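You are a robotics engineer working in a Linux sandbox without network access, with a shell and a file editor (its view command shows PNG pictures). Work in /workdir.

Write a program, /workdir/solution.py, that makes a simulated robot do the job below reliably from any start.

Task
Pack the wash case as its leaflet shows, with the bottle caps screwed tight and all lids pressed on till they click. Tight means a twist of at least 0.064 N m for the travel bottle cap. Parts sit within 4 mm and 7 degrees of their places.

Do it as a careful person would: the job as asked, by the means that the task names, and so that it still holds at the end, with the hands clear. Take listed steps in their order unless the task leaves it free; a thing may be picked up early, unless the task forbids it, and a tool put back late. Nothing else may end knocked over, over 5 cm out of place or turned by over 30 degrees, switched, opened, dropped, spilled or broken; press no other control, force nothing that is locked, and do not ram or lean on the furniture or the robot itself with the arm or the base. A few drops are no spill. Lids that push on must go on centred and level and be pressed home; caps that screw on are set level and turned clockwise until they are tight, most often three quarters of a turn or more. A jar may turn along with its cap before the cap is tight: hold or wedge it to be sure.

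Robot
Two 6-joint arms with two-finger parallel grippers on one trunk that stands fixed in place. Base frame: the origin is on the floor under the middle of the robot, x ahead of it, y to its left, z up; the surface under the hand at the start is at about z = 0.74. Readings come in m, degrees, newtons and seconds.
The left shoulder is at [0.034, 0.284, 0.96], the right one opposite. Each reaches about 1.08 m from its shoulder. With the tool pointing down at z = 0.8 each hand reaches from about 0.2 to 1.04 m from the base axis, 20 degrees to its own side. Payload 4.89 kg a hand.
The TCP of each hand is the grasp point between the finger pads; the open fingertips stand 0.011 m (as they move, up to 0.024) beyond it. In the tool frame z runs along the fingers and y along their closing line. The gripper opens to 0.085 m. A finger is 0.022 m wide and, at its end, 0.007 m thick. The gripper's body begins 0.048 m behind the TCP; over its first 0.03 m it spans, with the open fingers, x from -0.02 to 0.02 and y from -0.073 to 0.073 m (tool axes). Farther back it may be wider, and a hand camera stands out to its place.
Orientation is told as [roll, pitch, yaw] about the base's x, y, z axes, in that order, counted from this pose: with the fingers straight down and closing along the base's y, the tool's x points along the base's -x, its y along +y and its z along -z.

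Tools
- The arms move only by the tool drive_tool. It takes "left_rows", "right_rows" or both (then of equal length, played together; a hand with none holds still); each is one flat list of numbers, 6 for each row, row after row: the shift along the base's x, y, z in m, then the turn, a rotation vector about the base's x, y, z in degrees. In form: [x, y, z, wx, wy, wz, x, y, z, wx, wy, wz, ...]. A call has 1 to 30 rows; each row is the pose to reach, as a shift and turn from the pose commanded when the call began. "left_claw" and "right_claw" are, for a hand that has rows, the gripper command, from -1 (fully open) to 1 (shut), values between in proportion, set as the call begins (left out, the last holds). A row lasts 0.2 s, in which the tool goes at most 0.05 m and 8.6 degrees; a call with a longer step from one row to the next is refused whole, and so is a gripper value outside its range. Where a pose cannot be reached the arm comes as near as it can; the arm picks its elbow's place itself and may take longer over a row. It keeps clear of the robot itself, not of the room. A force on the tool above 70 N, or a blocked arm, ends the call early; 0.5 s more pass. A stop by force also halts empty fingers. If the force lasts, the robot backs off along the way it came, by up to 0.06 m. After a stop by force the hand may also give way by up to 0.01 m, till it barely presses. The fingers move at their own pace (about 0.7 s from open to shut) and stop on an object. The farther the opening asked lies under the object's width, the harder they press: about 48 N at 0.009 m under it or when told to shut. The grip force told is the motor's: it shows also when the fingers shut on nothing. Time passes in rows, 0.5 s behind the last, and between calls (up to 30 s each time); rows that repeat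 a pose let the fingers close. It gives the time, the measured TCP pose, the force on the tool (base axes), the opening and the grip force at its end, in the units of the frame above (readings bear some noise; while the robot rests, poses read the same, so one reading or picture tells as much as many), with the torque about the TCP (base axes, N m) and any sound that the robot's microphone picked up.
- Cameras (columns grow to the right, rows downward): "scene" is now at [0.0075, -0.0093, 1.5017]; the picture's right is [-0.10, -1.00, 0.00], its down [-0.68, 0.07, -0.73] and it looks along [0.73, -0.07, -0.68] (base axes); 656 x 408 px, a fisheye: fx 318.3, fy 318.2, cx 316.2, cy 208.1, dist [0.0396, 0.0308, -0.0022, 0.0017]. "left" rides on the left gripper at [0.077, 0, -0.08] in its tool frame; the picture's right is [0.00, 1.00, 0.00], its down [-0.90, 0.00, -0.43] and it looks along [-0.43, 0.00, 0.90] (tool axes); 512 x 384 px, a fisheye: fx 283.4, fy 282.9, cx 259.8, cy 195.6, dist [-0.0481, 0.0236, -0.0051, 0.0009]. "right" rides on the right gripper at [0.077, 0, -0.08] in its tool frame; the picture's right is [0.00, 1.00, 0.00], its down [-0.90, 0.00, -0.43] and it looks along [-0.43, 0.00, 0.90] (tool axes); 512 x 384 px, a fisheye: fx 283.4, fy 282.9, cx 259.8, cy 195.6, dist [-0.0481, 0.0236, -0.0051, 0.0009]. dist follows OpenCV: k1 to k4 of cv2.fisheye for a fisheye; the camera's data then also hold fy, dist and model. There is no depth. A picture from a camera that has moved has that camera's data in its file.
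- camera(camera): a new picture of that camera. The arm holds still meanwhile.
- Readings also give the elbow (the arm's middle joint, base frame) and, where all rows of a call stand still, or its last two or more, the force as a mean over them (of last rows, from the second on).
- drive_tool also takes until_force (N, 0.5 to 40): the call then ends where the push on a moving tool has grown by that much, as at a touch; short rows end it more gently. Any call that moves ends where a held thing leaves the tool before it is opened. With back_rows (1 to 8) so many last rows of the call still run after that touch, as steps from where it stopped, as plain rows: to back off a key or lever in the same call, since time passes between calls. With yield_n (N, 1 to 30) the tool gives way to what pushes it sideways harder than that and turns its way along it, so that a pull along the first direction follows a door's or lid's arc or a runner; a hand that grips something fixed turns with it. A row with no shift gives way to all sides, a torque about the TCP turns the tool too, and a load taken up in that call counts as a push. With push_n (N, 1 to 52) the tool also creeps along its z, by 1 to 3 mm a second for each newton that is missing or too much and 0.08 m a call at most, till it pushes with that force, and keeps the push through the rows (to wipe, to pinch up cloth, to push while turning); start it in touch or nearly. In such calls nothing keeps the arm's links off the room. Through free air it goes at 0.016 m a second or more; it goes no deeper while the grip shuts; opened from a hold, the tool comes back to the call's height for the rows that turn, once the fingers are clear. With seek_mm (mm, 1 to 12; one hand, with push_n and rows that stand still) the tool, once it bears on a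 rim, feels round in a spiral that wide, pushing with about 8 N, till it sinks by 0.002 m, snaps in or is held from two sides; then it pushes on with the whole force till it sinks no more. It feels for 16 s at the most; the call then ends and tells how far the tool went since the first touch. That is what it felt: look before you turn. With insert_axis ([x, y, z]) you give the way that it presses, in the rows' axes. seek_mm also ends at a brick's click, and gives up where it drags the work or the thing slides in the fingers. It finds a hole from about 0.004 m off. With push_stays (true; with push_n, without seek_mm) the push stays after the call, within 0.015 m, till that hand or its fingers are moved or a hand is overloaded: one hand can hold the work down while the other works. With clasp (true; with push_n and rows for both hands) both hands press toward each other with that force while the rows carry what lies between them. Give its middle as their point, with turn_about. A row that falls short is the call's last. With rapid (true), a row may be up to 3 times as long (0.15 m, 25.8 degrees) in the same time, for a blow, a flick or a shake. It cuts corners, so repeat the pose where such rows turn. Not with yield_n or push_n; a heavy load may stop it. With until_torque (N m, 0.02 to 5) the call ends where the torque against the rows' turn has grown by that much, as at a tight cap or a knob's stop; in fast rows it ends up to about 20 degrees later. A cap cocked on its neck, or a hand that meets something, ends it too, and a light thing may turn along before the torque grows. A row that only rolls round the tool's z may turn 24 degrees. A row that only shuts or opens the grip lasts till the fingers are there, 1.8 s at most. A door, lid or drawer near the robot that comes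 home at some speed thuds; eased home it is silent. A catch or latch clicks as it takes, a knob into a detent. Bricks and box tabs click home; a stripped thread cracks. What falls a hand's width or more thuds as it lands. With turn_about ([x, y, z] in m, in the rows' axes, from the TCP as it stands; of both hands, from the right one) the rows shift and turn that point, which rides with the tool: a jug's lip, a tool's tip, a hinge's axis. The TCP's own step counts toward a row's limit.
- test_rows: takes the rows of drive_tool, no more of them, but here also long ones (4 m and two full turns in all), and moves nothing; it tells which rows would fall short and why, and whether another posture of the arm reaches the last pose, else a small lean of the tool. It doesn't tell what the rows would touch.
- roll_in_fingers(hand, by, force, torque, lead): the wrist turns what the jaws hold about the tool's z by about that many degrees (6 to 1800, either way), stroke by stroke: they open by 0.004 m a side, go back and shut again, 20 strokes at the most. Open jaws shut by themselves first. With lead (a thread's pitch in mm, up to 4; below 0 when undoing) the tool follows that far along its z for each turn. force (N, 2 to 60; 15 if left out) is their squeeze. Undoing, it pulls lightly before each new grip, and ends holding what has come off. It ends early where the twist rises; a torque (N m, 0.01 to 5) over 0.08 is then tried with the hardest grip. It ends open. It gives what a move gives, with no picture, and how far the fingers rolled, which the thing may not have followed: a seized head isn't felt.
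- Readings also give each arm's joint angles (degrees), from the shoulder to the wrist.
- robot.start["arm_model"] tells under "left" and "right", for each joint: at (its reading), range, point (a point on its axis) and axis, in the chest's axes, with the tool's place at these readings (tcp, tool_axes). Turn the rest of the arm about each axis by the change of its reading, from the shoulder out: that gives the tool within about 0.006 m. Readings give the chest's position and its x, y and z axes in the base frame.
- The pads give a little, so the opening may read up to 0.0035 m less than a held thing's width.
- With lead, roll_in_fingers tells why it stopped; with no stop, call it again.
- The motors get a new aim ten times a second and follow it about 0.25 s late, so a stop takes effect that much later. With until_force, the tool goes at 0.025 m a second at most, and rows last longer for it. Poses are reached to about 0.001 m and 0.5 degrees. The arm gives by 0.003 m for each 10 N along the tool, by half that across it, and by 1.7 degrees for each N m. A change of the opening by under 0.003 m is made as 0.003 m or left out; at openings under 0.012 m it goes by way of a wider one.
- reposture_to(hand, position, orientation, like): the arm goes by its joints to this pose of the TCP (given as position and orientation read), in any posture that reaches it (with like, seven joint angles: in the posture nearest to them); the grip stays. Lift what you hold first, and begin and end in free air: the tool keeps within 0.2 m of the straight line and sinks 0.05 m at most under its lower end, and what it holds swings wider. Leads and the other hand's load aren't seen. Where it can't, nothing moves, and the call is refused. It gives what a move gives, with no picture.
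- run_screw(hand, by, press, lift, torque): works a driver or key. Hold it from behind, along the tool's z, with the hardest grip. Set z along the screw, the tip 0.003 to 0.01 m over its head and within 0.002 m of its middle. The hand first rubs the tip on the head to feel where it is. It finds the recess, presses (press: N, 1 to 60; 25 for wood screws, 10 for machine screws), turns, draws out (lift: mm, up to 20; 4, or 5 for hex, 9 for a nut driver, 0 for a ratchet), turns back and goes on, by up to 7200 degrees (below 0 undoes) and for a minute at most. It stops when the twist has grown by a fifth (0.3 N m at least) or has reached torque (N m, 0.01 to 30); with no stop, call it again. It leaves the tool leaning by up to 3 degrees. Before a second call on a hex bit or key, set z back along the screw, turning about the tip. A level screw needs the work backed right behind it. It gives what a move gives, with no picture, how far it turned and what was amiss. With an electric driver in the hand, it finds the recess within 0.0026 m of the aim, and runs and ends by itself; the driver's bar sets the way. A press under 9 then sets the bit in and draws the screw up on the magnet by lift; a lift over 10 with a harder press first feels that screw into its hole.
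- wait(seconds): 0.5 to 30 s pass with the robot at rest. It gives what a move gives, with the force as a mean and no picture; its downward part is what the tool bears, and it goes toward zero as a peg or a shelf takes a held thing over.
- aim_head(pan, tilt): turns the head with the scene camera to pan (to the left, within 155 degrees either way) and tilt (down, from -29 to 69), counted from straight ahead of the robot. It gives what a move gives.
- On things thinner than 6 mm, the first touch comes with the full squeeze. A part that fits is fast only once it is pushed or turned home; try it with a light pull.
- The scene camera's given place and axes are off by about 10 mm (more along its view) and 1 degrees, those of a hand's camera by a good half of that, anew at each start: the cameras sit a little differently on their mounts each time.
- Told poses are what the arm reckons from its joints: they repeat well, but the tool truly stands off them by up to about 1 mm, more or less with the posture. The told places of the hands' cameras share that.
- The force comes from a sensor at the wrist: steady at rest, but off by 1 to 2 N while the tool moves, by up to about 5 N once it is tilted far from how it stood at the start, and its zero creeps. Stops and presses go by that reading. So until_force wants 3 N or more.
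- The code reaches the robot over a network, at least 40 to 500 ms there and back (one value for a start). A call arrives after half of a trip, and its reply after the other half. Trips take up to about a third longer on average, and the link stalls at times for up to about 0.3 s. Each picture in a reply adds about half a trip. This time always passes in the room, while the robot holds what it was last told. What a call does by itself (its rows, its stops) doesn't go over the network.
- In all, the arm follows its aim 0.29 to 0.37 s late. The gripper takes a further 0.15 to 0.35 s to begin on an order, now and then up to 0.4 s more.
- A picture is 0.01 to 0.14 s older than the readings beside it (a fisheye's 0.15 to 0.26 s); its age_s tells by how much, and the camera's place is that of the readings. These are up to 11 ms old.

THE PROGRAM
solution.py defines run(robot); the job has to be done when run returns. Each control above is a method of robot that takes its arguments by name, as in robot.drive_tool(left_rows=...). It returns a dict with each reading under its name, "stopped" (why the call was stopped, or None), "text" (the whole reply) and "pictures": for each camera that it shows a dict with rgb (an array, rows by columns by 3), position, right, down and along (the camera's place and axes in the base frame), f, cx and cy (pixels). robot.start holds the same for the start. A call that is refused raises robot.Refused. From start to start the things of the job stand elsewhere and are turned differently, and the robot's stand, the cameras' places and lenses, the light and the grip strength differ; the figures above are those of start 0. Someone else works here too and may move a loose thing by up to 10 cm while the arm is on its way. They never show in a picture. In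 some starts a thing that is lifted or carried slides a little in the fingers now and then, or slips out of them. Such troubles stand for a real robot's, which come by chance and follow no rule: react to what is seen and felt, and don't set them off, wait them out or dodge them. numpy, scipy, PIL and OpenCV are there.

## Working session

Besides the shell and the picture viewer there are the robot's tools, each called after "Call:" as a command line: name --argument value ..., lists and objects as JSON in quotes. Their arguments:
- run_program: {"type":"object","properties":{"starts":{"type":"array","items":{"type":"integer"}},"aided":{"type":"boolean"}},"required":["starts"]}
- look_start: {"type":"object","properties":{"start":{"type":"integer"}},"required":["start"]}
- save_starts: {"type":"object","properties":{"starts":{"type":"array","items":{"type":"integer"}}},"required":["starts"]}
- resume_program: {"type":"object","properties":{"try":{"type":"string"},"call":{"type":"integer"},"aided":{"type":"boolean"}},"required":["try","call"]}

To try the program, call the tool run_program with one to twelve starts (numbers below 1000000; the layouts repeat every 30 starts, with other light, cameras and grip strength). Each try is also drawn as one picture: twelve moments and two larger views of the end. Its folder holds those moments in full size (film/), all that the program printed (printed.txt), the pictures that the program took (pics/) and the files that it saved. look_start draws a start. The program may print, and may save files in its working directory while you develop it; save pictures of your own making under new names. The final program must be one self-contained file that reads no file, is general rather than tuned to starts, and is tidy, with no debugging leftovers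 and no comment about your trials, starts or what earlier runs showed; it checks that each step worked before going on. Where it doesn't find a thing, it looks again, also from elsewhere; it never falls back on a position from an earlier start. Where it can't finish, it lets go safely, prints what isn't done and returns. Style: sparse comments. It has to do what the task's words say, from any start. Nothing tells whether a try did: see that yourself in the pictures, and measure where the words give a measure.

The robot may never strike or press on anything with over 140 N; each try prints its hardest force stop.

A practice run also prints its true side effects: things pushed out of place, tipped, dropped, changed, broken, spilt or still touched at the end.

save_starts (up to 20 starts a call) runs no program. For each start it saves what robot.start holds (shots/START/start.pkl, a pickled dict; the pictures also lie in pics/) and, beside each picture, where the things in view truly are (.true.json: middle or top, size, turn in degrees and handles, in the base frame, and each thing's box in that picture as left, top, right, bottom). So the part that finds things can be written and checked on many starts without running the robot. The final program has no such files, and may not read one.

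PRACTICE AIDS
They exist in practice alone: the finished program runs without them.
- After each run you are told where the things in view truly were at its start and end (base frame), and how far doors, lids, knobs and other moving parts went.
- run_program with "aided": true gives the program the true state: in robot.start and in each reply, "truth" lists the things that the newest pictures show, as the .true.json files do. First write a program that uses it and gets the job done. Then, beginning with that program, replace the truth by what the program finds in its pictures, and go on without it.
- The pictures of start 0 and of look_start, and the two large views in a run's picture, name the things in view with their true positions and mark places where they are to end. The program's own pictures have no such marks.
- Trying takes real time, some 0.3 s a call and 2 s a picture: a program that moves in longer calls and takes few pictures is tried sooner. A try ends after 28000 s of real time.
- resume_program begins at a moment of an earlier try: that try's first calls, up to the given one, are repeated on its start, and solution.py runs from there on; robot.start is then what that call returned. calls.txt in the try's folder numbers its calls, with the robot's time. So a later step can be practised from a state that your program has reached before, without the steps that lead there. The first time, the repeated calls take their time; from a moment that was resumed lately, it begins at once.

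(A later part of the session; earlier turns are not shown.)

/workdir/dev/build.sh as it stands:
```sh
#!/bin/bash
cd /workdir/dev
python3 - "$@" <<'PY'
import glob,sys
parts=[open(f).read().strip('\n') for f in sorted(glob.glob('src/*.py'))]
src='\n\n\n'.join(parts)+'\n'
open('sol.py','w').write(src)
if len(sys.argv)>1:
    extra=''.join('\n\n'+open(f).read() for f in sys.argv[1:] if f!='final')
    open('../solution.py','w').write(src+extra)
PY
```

Call:
run_program --starts '[120,121,122,123,124,125,126,127,128,129]'

```text
start 120: the program ran to its end; ended at 1000 s after 510 calls; force stops 0; side effects: none; picture: runs/038_start120/film.png
truly, at the start (base frame, m): wash case middle [0.785, -0.006, 0.757], turned -90.0 degrees; shampoo bottle middle [0.778, 0.37, 0.781], turned 18.0 degrees; shower gel bottle middle [0.663, 0.305, 0.781], turned 177.0 degrees; conditioner bottle middle [0.791, 0.211, 0.781], turned -25.0 degrees; day cream pot middle [0.904, -0.062, 0.754], turned 149.0 degrees; night cream pot middle [0.629, 0.149, 0.754], turned 4.0 degrees; toothbrush tube middle [0.881, 0.166, 0.789], turned 10.0 degrees; travel soap dish middle [0.648, -0.125, 0.749], turned -36.0 degrees; guest soap middle [0.759, -0.184, 0.752], turned -28.0 degrees; travel bottle cap middle [0.87, 0.24, 0.75], turned 54.0 degrees; travel bottle cap middle [0.677, 0.41, 0.75], turned -146.0 degrees; travel bottle cap middle [0.966, 0.27, 0.75], turned -97.0 degrees; cream pot lid middle [0.651, -0.002, 0.748], turned 0.0 degrees; cream pot lid middle [0.735, 0.291, 0.748], turned -94.0 degrees; soap dish lid middle [0.641, -0.458, 0.751], turned 145.0 degrees; wash case lid middle [0.831, -0.367, 0.797], turned 104.0 degrees
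truly, at the end (base frame, m): wash case middle [0.786, -0.006, 0.757], turned -91.0 degrees; shampoo bottle middle [0.82, 0.068, 0.789], turned -47.0 degrees; shower gel bottle middle [0.819, 0.016, 0.789], turned -150.0 degrees; conditioner bottle middle [0.818, -0.037, 0.789], turned 63.0 degrees; day cream pot middle [0.904, -0.062, 0.754], turned 149.0 degrees; night cream pot middle [0.629, 0.149, 0.754], turned 4.0 degrees; toothbrush tube middle [0.881, 0.166, 0.789], turned 10.0 degrees; travel soap dish middle [0.648, -0.125, 0.749], turned -36.0 degrees; guest soap middle [0.759, -0.184, 0.752], turned -28.0 degrees; travel bottle cap middle [0.876, 0.31, 0.75], turned 33.0 degrees; travel bottle cap middle [0.819, 0.016, 0.828], turned 177.0 degrees; travel bottle cap middle [0.82, 0.068, 0.828], turned 87.0 degrees; cream pot lid middle [0.651, -0.002, 0.748], turned 0.0 degrees; cream pot lid middle [0.735, 0.291, 0.748], turned -94.0 degrees; soap dish lid middle [0.641, -0.458, 0.751], turned 145.0 degrees; wash case lid middle [0.831, -0.367, 0.797], turned 104.0 degrees
the conditioner bottle's cap does not go in; trying again
the conditioner bottle's cap does not go in; trying again
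the conditioner bottle's cap does not go in; trying again
the conditioner bottle's cap has moved; trying again
the conditioner bottle's cap does not go in; trying again
the conditioner bottle's cap does not go in; trying again
Stopped: the conditioner bottle's cap does not go in.
Not done: conditioner bottle's cap, toothbrush tube, day cream pot, night cream pot, day cream pot's lid, night cream pot's lid, soap dish, soap, soap dish lid, wash case lid.

start 121: the program ran to its end; ended at 1153 s after 472 calls; force stops 0; side effects: none; picture: runs/038_start121/film.png
truly, at the start (base frame, m): wash case middle [0.803, -0.017, 0.757], turned -88.0 degrees; shampoo bottle middle [0.779, 0.493, 0.781], turned -119.0 degrees; shower gel bottle middle [0.734, 0.331, 0.781], turned 17.0 degrees; conditioner bottle middle [0.888, 0.427, 0.781], turned -66.0 degrees; day cream pot middle [0.673, 0.202, 0.754], turned 75.0 degrees; night cream pot middle [0.673, 0.119, 0.754], turned -64.0 degrees; toothbrush tube middle [0.836, 0.164, 0.789], turned 74.0 degrees; travel soap dish middle [0.656, -0.052, 0.749], turned -19.0 degrees; guest soap middle [0.618, -0.213, 0.752], turned 66.0 degrees; travel bottle cap middle [0.862, 0.252, 0.75], turned 95.0 degrees; travel bottle cap middle [0.669, 0.396, 0.75], turned -85.0 degrees; travel bottle cap middle [0.927, 0.276, 0.75], turned 50.0 degrees; cream pot lid middle [0.648, 0.282, 0.748], turned -157.0 degrees; cream pot lid middle [0.771, 0.184, 0.748], turned 168.0 degrees; soap dish lid middle [0.644, -0.347, 0.751], turned -21.0 degrees; wash case lid middle [0.872, -0.374, 0.797], turned -137.0 degrees
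truly, at the end (base frame, m): wash case middle [0.804, -0.017, 0.757], turned -87.0 degrees; shampoo bottle middle [0.833, 0.058, 0.789], turned -178.0 degrees; shower gel bottle middle [0.836, 0.006, 0.789], turned -28.0 degrees; conditioner bottle middle [0.838, -0.046, 0.789], turned 106.0 degrees; day cream pot middle [0.77, 0.055, 0.779], turned 29.0 degrees; night cream pot middle [0.772, 0.001, 0.779], turned -60.0 degrees; toothbrush tube middle [0.84, -0.094, 0.794], turned -173.0 degrees; travel soap dish middle [0.775, -0.072, 0.775], turned -87.0 degrees; guest soap middle [0.775, -0.072, 0.783], turned 92.0 degrees; travel bottle cap middle [0.838, -0.046, 0.828], turned 28.0 degrees; travel bottle cap middle [0.833, 0.058, 0.828], turned -77.0 degrees; cream pot lid middle [0.772, 0.001, 0.795], turned 77.0 degrees; cream pot lid middle [0.77, 0.055, 0.795], turned 21.0 degrees; soap dish lid middle [0.775, -0.072, 0.789], turned 93.0 degrees; wash case lid middle [0.804, -0.017, 0.821], turned 93.0 degrees
The wash case is packed and shut.

start 122: the program ran to its end; ended at 1073 s after 478 calls; force stops 0; side effects: none; picture: runs/038_start122/film.png
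truly, at the start (base frame, m): wash case middle [0.73, 0.145, 0.757], turned 147.0 degrees; shampoo bottle middle [0.666, 0.555, 0.781], turned 101.0 degrees; shower gel bottle middle [0.907, 0.181, 0.781], turned 62.0 degrees; conditioner bottle middle [0.838, 0.376, 0.781], turned 24.0 degrees; day cream pot middle [0.83, 0.451, 0.754], turned 24.0 degrees; night cream pot middle [0.774, 0.525, 0.754], turned 76.0 degrees; toothbrush tube middle [0.716, 0.305, 0.789], turned -166.0 degrees; travel soap dish middle [0.864, -0.054, 0.749], turned 107.0 degrees; guest soap middle [0.718, -0.06, 0.752], turned -179.0 degrees; travel bottle cap middle [0.952, 0.383, 0.75], turned 27.0 degrees; travel bottle cap middle [0.887, 0.524, 0.75], turned -33.0 degrees; travel bottle cap middle [0.782, 0.314, 0.75], turned 38.0 degrees; cream pot lid middle [0.732, 0.402, 0.748], turned 154.0 degrees; cream pot lid middle [0.642, 0.306, 0.748], turned 91.0 degrees; soap dish lid middle [0.72, -0.367, 0.751], turned 149.0 degrees; wash case lid middle [0.821, -0.205, 0.797], turned 175.0 degrees
truly, at the end (base frame, m): wash case middle [0.732, 0.146, 0.757], turned 148.0 degrees; shampoo bottle middle [0.779, 0.079, 0.789], turned -117.0 degrees; shower gel bottle middle [0.735, 0.107, 0.789], turned -17.0 degrees; conditioner bottle middle [0.69, 0.134, 0.789], turned 28.0 degrees; day cream pot middle [0.811, 0.133, 0.779], turned -109.0 degrees; night cream pot middle [0.764, 0.163, 0.779], turned -104.0 degrees; toothbrush tube middle [0.648, 0.16, 0.794], turned 129.0 degrees; travel soap dish middle [0.703, 0.2, 0.775], turned 148.0 degrees; guest soap middle [0.702, 0.2, 0.783], turned 148.0 degrees; travel bottle cap middle [0.779, 0.079, 0.828], turned 169.0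 degrees; travel bottle cap middle [0.69, 0.134, 0.828], turned -39.0 degrees; travel bottle cap middle [0.735, 0.107, 0.828], turned -21.0 degrees; cream pot lid middle [0.764, 0.163, 0.795], turned 32.0 degrees; cream pot lid middle [0.811, 0.133, 0.795], turned 99.0 degrees; soap dish lid middle [0.703, 0.2, 0.789], turned 148.0 degrees; wash case lid middle [0.732, 0.146, 0.821], turned -32.0 degrees
The wash case is packed and shut.

start 123: the program ran to its end; ended at 974 s after 454 calls; force stops 0; side effects: none; picture: runs/038_start123/film.png
truly, at the start (base frame, m): wash case middle [0.809, -0.029, 0.757], turned -73.0 degrees; shampoo bottle middle [0.646, 0.126, 0.781], turned 119.0 degrees; shower gel bottle middle [0.73, 0.286, 0.781], turned 105.0 degrees; conditioner bottle middle [0.712, 0.207, 0.781], turned 98.0 degrees; day cream pot middle [0.647, 0.023, 0.754], turned 118.0 degrees; night cream pot middle [0.623, 0.194, 0.754], turned 80.0 degrees; toothbrush tube middle [0.997, 0.371, 0.789], turned -5.0 degrees; travel soap dish middle [0.626, -0.11, 0.749], turned -88.0 degrees; guest soap middle [0.696, -0.24, 0.752], turned -142.0 degrees; travel bottle cap middle [0.805, 0.38, 0.75], turned -39.0 degrees; travel bottle cap middle [0.825, 0.152, 0.75], turned -102.0 degrees; travel bottle cap middle [0.888, 0.148, 0.75], turned -163.0 degrees; cream pot lid middle [0.873, 0.248, 0.748], turned -118.0 degrees; cream pot lid middle [0.663, 0.398, 0.748], turned 160.0 degrees; soap dish lid middle [0.659, -0.402, 0.751], turned -114.0 degrees; wash case lid middle [0.941, -0.347, 0.797], turned 37.0 degrees
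truly, at the end (base frame, m): wash case middle [0.81, -0.029, 0.757], turned -73.0 degrees; shampoo bottle middle [0.819, 0.051, 0.789], turned -58.0 degrees; shower gel bottle middle [0.834, 0.001, 0.789], turned 148.0 degrees; conditioner bottle middle [0.85, -0.048, 0.789], turned -149.0 degrees; day cream pot middle [0.759, 0.032, 0.779], turned 94.0 degrees; toothbrush tube middle [0.864, -0.096, 0.794], turned -113.0 degrees; travel soap dish middle [0.701, 0.282, 0.749], turned -180.0 degrees; guest soap middle [0.696, -0.24, 0.752], turned -142.0 degrees; travel bottle cap middle [0.834, 0.001, 0.828], turned -96.0 degrees; travel bottle cap middle [0.85, -0.048, 0.828], turned -169.0 degrees; travel bottle cap middle [0.819, 0.051, 0.828], turned 0.0 degrees; cream pot lid middle [0.759, 0.032, 0.795], turned 109.0 degrees; cream pot lid middle [0.775, -0.021, 0.795], turned 137.0 degrees; soap dish lid middle [0.659, -0.402, 0.751], turned -114.0 degrees; wash case lid middle [0.941, -0.347, 0.797], turned 37.0 degrees
the soap dish is to be gripped anew; trying again
the soap dish is to be gripped anew; trying again
the soap dish is to be gripped anew; trying again
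the soap dish is to be gripped anew; trying again
the soap dish is to be gripped anew; trying again
Stopped: the soap dish is to be gripped anew.
Not done: soap dish, soap, soap dish lid, wash case lid.

start 124: the program ran to its end; ended at 984 s after 465 calls; force stops 0; side effects: none; picture: runs/038_start124/film.png
truly, at the start (base frame, m): wash case middle [0.786, 0.02, 0.757], turned -88.0 degrees; shampoo bottle middle [0.918, 0.301, 0.781], turned 109.0 degrees; shower gel bottle middle [0.866, 0.398, 0.781], turned -44.0 degrees; conditioner bottle middle [0.835, 0.303, 0.781], turned 153.0 degrees; day cream pot middle [0.665, -0.039, 0.754], turned 140.0 degrees; night cream pot middle [0.866, 0.222, 0.754], turned 93.0 degrees; toothbrush tube middle [0.684, 0.243, 0.789], turned 22.0 degrees; travel soap dish middle [0.7, -0.156, 0.749], turned -79.0 degrees; guest soap middle [0.64, -0.259, 0.752], turned 4.0 degrees; travel bottle cap middle [0.994, 0.395, 0.75], turned 96.0 degrees; travel bottle cap middle [0.701, 0.42, 0.75], turned 168.0 degrees; travel bottle cap middle [0.905, 0.086, 0.75], turned -58.0 degrees; cream pot lid middle [0.631, 0.144, 0.748], turned 151.0 degrees; cream pot lid middle [0.735, 0.352, 0.748], turned 15.0 degrees; soap dish lid middle [0.828, -0.169, 0.751], turned 62.0 degrees; wash case lid middle [0.854, -0.349, 0.797], turned -1.0 degrees
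truly, at the end (base frame, m): wash case middle [0.788, 0.02, 0.757], turned -88.0 degrees; shampoo bottle middle [0.818, 0.095, 0.789], turned 153.0 degrees; shower gel bottle middle [0.82, 0.043, 0.789], turned -79.0 degrees; conditioner bottle middle [0.822, -0.009, 0.789], turned -34.0 degrees; day cream pot middle [0.754, 0.093, 0.779], turned 53.0 degrees; night cream pot middle [0.756, 0.038, 0.779], turned 96.0 degrees; toothbrush tube middle [0.823, -0.057, 0.794], turned 135.0 degrees; travel soap dish middle [0.759, -0.036, 0.775], turned 92.0 degrees; guest soap middle [0.759, -0.035, 0.783], turned -88.0 degrees; travel bottle cap middle [0.818, 0.095, 0.828], turned -71.0 degrees; travel bottle cap middle [0.822, -0.009, 0.828], turned 152.0 degrees; travel bottle cap middle [0.82, 0.043, 0.828], turned 56.0 degrees; cream pot lid middle [0.756, 0.038, 0.795], turned -156.0 degrees; cream pot lid middle [0.754, 0.093, 0.795], turned 37.0 degrees; soap dish lid middle [0.759, -0.036, 0.789], turned 92.0 degrees; wash case lid middle [0.788, 0.02, 0.821], turned -88.0 degrees
The wash case is packed and shut.

start 125: the program ran to its end; ended at 1168 s after 464 calls; force stops 0; side effects: none; picture: runs/038_start125/film.png
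truly, at the start (base frame, m): wash case middle [0.788, 0.103, 0.757], turned -175.0 degrees; shampoo bottle middle [0.905, -0.052, 0.781], turned -89.0 degrees; shower gel bottle middle [0.748, 0.427, 0.781], turned -31.0 degrees; conditioner bottle middle [0.885, 0.353, 0.781], turned -104.0 degrees; day cream pot middle [0.891, 0.235, 0.754], turned -36.0 degrees; night cream pot middle [0.993, 0.297, 0.754], turned -168.0 degrees; toothbrush tube middle [0.829, 0.336, 0.789], turned 124.0 degrees; travel soap dish middle [0.669, -0.092, 0.749], turned -127.0 degrees; guest soap middle [0.848, -0.145, 0.752], turned -167.0 degrees; travel bottle cap middle [0.842, -0.053, 0.75], turned 27.0 degrees; travel bottle cap middle [0.71, 0.345, 0.75], turned -116.0 degrees; travel bottle cap middle [0.823, 0.255, 0.75], turned 27.0 degrees; cream pot lid middle [0.674, 0.265, 0.748], turned -154.0 degrees; cream pot lid middle [0.613, 0.134, 0.748], turned -173.0 degrees; soap dish lid middle [0.687, -0.358, 0.751], turned 148.0 degrees; wash case lid middle [0.954, -0.389, 0.797], turned -91.0 degrees
truly, at the end (base frame, m): wash case middle [0.792, 0.103, 0.757], turned -174.0 degrees; shampoo bottle middle [0.87, 0.078, 0.789], turned -131.0 degrees; shower gel bottle middle [0.818, 0.073, 0.789], turned -94.0 degrees; conditioner bottle middle [0.766, 0.068, 0.789], turned -128.0 degrees; day cream pot middle [0.863, 0.14, 0.779], turned 19.0 degrees; night cream pot middle [0.809, 0.135, 0.779], turned 88.0 degrees; toothbrush tube middle [0.716, 0.063, 0.794], turned -30.0 degrees; travel soap dish middle [0.736, 0.129, 0.775], turned 5.0 degrees; guest soap middle [0.736, 0.129, 0.783], turned 5.0 degrees; travel bottle cap middle [0.766, 0.068, 0.828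], turned 143.0 degrees; travel bottle cap middle [0.87, 0.078, 0.828], turned 93.0 degrees; travel bottle cap middle [0.818, 0.073, 0.828], turned -6.0 degrees; cream pot lid middle [0.863, 0.14, 0.795], turned -108.0 degrees; cream pot lid middle [0.809, 0.135, 0.795], turned 122.0 degrees; soap dish lid middle [0.736, 0.129, 0.789], turned 5.0 degrees; wash case lid middle [0.792, 0.103, 0.821], turned -175.0 degrees
The wash case is packed and shut.

start 126: the program ran to its end; ended at 965 s after 488 calls; force stops 0; side effects: none; picture: runs/038_start126/film.png
truly, at the start (base frame, m): wash case middle [0.796, -0.003, 0.757], turned -90.0 degrees; shampoo bottle middle [0.91, -0.007, 0.781], turned -110.0 degrees; shower gel bottle middle [0.85, 0.408, 0.781], turned -99.0 degrees; conditioner bottle middle [0.814, 0.218, 0.781], turned -85.0 degrees; day cream pot middle [0.911, 0.295, 0.754], turned 34.0 degrees; night cream pot middle [0.696, 0.199, 0.754], turned 26.0 degrees; toothbrush tube middle [0.693, 0.29, 0.789], turned -27.0 degrees; travel soap dish middle [0.649, 0.046, 0.749], turned -1.0 degrees; guest soap middle [0.637, -0.086, 0.752], turned -25.0 degrees; travel bottle cap middle [0.628, 0.247, 0.75], turned 66.0 degrees; travel bottle cap middle [0.779, 0.159, 0.75], turned 36.0 degrees; travel bottle cap middle [0.898, 0.14, 0.75], turned 13.0 degrees; cream pot lid middle [0.902, 0.205, 0.748], turned 160.0 degrees; cream pot lid middle [0.633, 0.398, 0.748], turned -64.0 degrees; soap dish lid middle [0.892, -0.2, 0.751], turned -106.0 degrees; wash case lid middle [0.795, -0.389, 0.797], turned 157.0 degrees
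truly, at the end (base frame, m): wash case middle [0.796, -0.002, 0.757], turned -91.0 degrees; shampoo bottle middle [0.831, 0.071, 0.789], turned 172.0 degrees; shower gel bottle middle [0.83, 0.019, 0.789], turned -148.0 degrees; conditioner bottle middle [0.829, -0.033, 0.789], turned 29.0 degrees; day cream pot middle [0.767, 0.072, 0.779], turned 14.0 degrees; night cream pot middle [0.766, 0.017, 0.779], turned 14.0 degrees; toothbrush tube middle [0.826, -0.082, 0.794], turned 82.0 degrees; travel soap dish middle [0.764, -0.055, 0.775], turned 89.0 degrees; guest soap middle [0.764, -0.054, 0.783], turned 89.0 degrees; travel bottle cap middle [0.83, 0.019, 0.828], turned -32.0 degrees; travel bottle cap middle [0.829, -0.033, 0.828], turned 69.0 degrees; travel bottle cap middle [0.831, 0.071, 0.828], turned -68.0 degrees; cream pot lid middle [0.767, 0.072, 0.795], turned -1.0 degrees; cream pot lid middle [0.766, 0.017, 0.795], turned -105.0 degrees; soap dish lid middle [0.764, -0.055, 0.789], turned -91.0 degrees; wash case lid middle [0.796, -0.002, 0.821], turned -91.0 degrees
the soap dish is not in its place; trying again
The wash case is packed and shut.

start 127: the program ran to its end; ended at 1156 s after 573 calls; force stops 0; side effects: none; picture: runs/038_start127/film.png
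truly, at the start (base frame, m): wash case middle [0.809, -0.009, 0.757], turned -90.0 degrees; shampoo bottle middle [0.973, 0.367, 0.781], turned -173.0 degrees; shower gel bottle middle [0.881, 0.198, 0.781], turned 176.0 degrees; conditioner bottle middle [0.659, 0.287, 0.781], turned -83.0 degrees; day cream pot middle [0.762, 0.381, 0.754], turned 97.0 degrees; night cream pot middle [0.663, 0.11, 0.754], turned -35.0 degrees; toothbrush tube middle [0.7, 0.188, 0.789], turned -112.0 degrees; travel soap dish middle [0.684, -0.035, 0.749], turned 77.0 degrees; guest soap middle [0.676, -0.323, 0.752], turned -89.0 degrees; travel bottle cap middle [0.763, 0.251, 0.75], turned -168.0 degrees; travel bottle cap middle [0.966, 0.297, 0.75], turned -46.0 degrees; travel bottle cap middle [0.598, 0.193, 0.75], turned -60.0 degrees; cream pot lid middle [0.781, 0.155, 0.748], turned -99.0 degrees; cream pot lid middle [0.839, 0.327, 0.748], turned -177.0 degrees; soap dish lid middle [0.687, -0.45, 0.751], turned 34.0 degrees; wash case lid middle [0.819, -0.262, 0.797], turned -85.0 degrees
truly, at the end (base frame, m): wash case middle [0.81, -0.009, 0.757], turned -90.0 degrees; shampoo bottle middle [0.843, 0.065, 0.789], turned 170.0 degrees; shower gel bottle middle [0.843, 0.013, 0.789], turned 103.0 degrees; conditioner bottle middle [0.842, -0.039, 0.789], turned 32.0 degrees; day cream pot middle [0.779, 0.065, 0.779], turned 59.0 degrees; night cream pot middle [0.779, 0.01, 0.779], turned 17.0 degrees; toothbrush tube middle [0.841, -0.089, 0.794], turned 167.0 degrees; travel soap dish middle [0.778, -0.062, 0.775], turned 90.0 degrees; guest soap middle [0.779, -0.062, 0.783], turned -90.0 degrees; travel bottle cap middle [0.843, 0.013, 0.828], turned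 -66.0 degrees; travel bottle cap middle [0.843, 0.065, 0.828], turned 66.0 degrees; travel bottle cap middle [0.842, -0.039, 0.828], turned -127.0 degrees; cream pot lid middle [0.779, 0.01, 0.795], turned -109.0 degrees; cream pot lid middle [0.779, 0.065, 0.795], turned 63.0 degrees; soap dish lid middle [0.778, -0.062, 0.789], turned -90.0 degrees; wash case lid middle [0.81, -0.009, 0.821], turned 90.0 degrees
the shower gel bottle's cap slipped out of the fingers; trying again
the day cream pot slipped out of the fingers; trying again
the soap dish lid cannot be put in as it is held; trying again
The wash case is packed and shut.

start 128: the program ran to its end; ended at 1151 s after 467 calls; force stops 0; side effects: none; picture: runs/038_start128/film.png
truly, at the start (base frame, m): wash case middle [0.797, 0.034, 0.757], turned 168.0 degrees; shampoo bottle middle [0.96, 0.294, 0.781], turned 71.0 degrees; shower gel bottle middle [0.675, 0.482, 0.781], turned -143.0 degrees; conditioner bottle middle [0.797, 0.393, 0.781], turned 162.0 degrees; day cream pot middle [0.72, 0.18, 0.754], turned -170.0 degrees; night cream pot middle [0.7, 0.377, 0.754], turned 40.0 degrees; toothbrush tube middle [0.883, 0.192, 0.789], turned 40.0 degrees; travel soap dish middle [0.834, -0.141, 0.749], turned -166.0 degrees; guest soap middle [0.742, -0.134, 0.752], turned 95.0 degrees; travel bottle cap middle [0.882, 0.302, 0.75], turned -101.0 degrees; travel bottle cap middle [0.698, 0.284, 0.75], turned -35.0 degrees; travel bottle cap middle [0.818, 0.233, 0.75], turned -23.0 degrees; cream pot lid middle [0.665, -0.106, 0.748], turned -36.0 degrees; cream pot lid middle [0.615, 0.319, 0.748], turned -156.0 degrees; soap dish lid middle [0.687, -0.293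, 0.751], turned -89.0 degrees; wash case lid middle [0.837, -0.378, 0.797], turned -77.0 degrees
truly, at the end (base frame, m): wash case middle [0.798, 0.031, 0.757], turned 168.0 degrees; shower gel bottle middle [0.813, -0.005, 0.789], turned 146.0 degrees; conditioner bottle middle [0.763, 0.006, 0.789], turned 92.0 degrees; day cream pot middle [0.877, 0.046, 0.779], turned -60.0 degrees; night cream pot middle [0.823, 0.057, 0.779], turned 137.0 degrees; toothbrush tube middle [0.715, 0.017, 0.794], turned -3.0 degrees; travel soap dish middle [0.752, 0.074, 0.775], turned 167.0 degrees; guest soap middle [0.752, 0.074, 0.783], turned -12.0 degrees; travel bottle cap middle [0.763, 0.006, 0.828], turned 29.0 degrees; travel bottle cap middle [0.813, -0.005, 0.828], turned -107.0 degrees; cream pot lid middle [0.877, 0.046, 0.795], turned -9.0 degrees; cream pot lid middle [0.823, 0.057, 0.795], turned 151.0 degrees; soap dish lid middle [0.752, 0.074, 0.789], turned 168.0 degrees; wash case lid middle [0.798, 0.031, 0.821], turned 168.0 degrees
The wash case is packed and shut.

start 129: the program ran to its end; ended at 1140 s after 548 calls; force stops 0; side effects: none; picture: runs/038_start129/film.png
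truly, at the start (base frame, m): wash case middle [0.812, 0.047, 0.757], turned 180.0 degrees; shampoo bottle middle [0.863, 0.217, 0.781], turned 55.0 degrees; shower gel bottle middle [0.777, 0.339, 0.781], turned -119.0 degrees; conditioner bottle middle [0.737, 0.446, 0.781], turned 153.0 degrees; day cream pot middle [0.817, 0.412, 0.754], turned -68.0 degrees; night cream pot middle [0.647, 0.001, 0.754], turned 127.0 degrees; toothbrush tube middle [0.633, 0.464, 0.789], turned 64.0 degrees; travel soap dish middle [0.623, -0.213, 0.749], turned -76.0 degrees; guest soap middle [0.711, -0.224, 0.752], turned -50.0 degrees; travel bottle cap middle [0.885, 0.376, 0.75], turned 44.0 degrees; travel bottle cap middle [0.895, 0.157, 0.75], turned -100.0 degrees; travel bottle cap middle [0.7, 0.182, 0.75], turned 4.0 degrees; cream pot lid middle [0.668, 0.334, 0.748], turned 148.0 degrees; cream pot lid middle [0.765, 0.276, 0.748], turned 176.0 degrees; soap dish lid middle [0.677, -0.431, 0.751], turned -173.0 degrees; wash case lid middle [0.866, -0.329, 0.797], turned 87.0 degrees
truly, at the end (base frame, m): wash case middle [0.82, 0.048, 0.757], turned 179.0 degrees; shampoo bottle middle [0.894, 0.014, 0.789], turned 171.0 degrees; shower gel bottle middle [0.842, 0.015, 0.789], turned 90.0 degrees; conditioner bottle middle [0.79, 0.016, 0.789], turned 81.0 degrees; day cream pot middle [0.894, 0.078, 0.779], turned 112.0 degrees; night cream pot middle [0.839, 0.079, 0.779], turned 75.0 degrees; toothbrush tube middle [0.741, 0.017, 0.794], turned -14.0 degrees; travel soap dish middle [0.767, 0.079, 0.775], turned 179.0 degrees; guest soap middle [0.765, 0.079, 0.783], turned 179.0 degrees; travel bottle cap middle [0.79, 0.016, 0.828], turned 128.0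 degrees; travel bottle cap middle [0.842, 0.015, 0.828], turned -87.0 degrees; cream pot lid middle [0.894, 0.078, 0.795], turned 7.0 degrees; cream pot lid middle [0.839, 0.079, 0.795], turned 25.0 degrees; soap dish lid middle [0.767, 0.079, 0.789], turned -1.0 degrees; wash case lid middle [0.82, 0.048, 0.821], turned 179.0 degrees
the soap dish slipped out of the fingers; trying again
The wash case is packed and shut.
```

View /workdir/runs/038_start120/film.png

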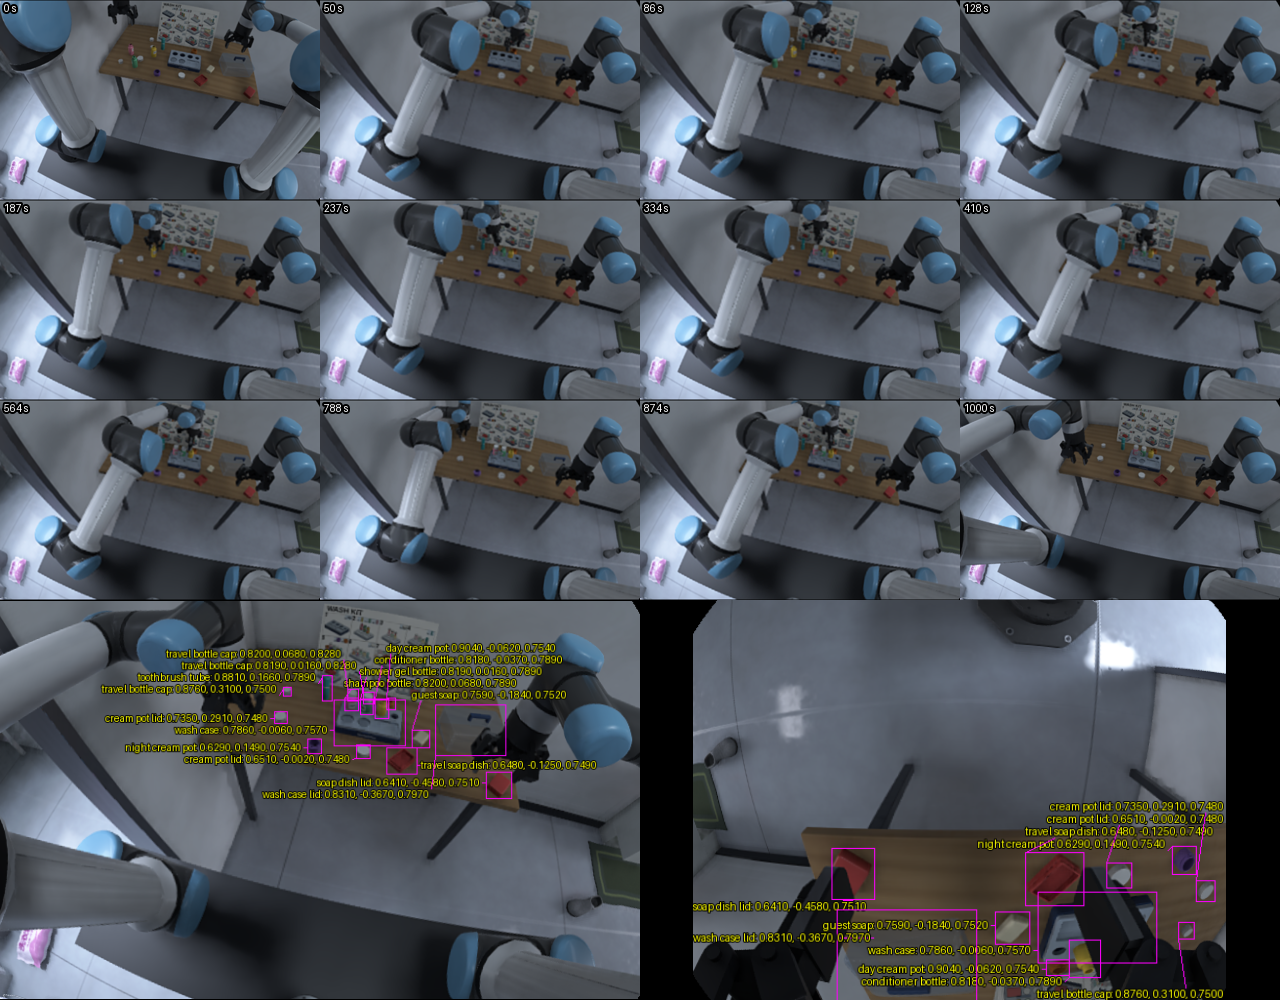

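```bash
cd /workdir/dev; ls ../runs/038_start120 ../runs/038_start120/pics | head -30; sed -n 1,12p ../runs/038_start120/calls.txt | cut -c1-300; ./build.sh x_debug.py
```

```text
../runs/038_start120:
calls.txt
film
film.png
pics
printed.txt
solution.py

../runs/038_start120/pics:
000_left.json
000_left.png
000_right.json
000_right.png
000_scene.json
000_scene.png
004_right.json
004_right.png
006_right.json
006_right.png
009_right.json
009_right.png
011_right.json
011_right.png
014_right.json
014_right.png
016_right.json
016_right.png
020_left.json
020_left.png
023_left.json
1 3.5 s drive_tool
2 6.5 s drive_tool
3 6.6 s camera
4 9.6 s drive_tool
5 9.7 s camera
6 13.7 s drive_tool
7 13.8 s camera
8 18.5 s drive_tool
9 18.6 s camera
10 23.1 s drive_tool
11 23.3 s camera
12 27.8 s drive_tool
```

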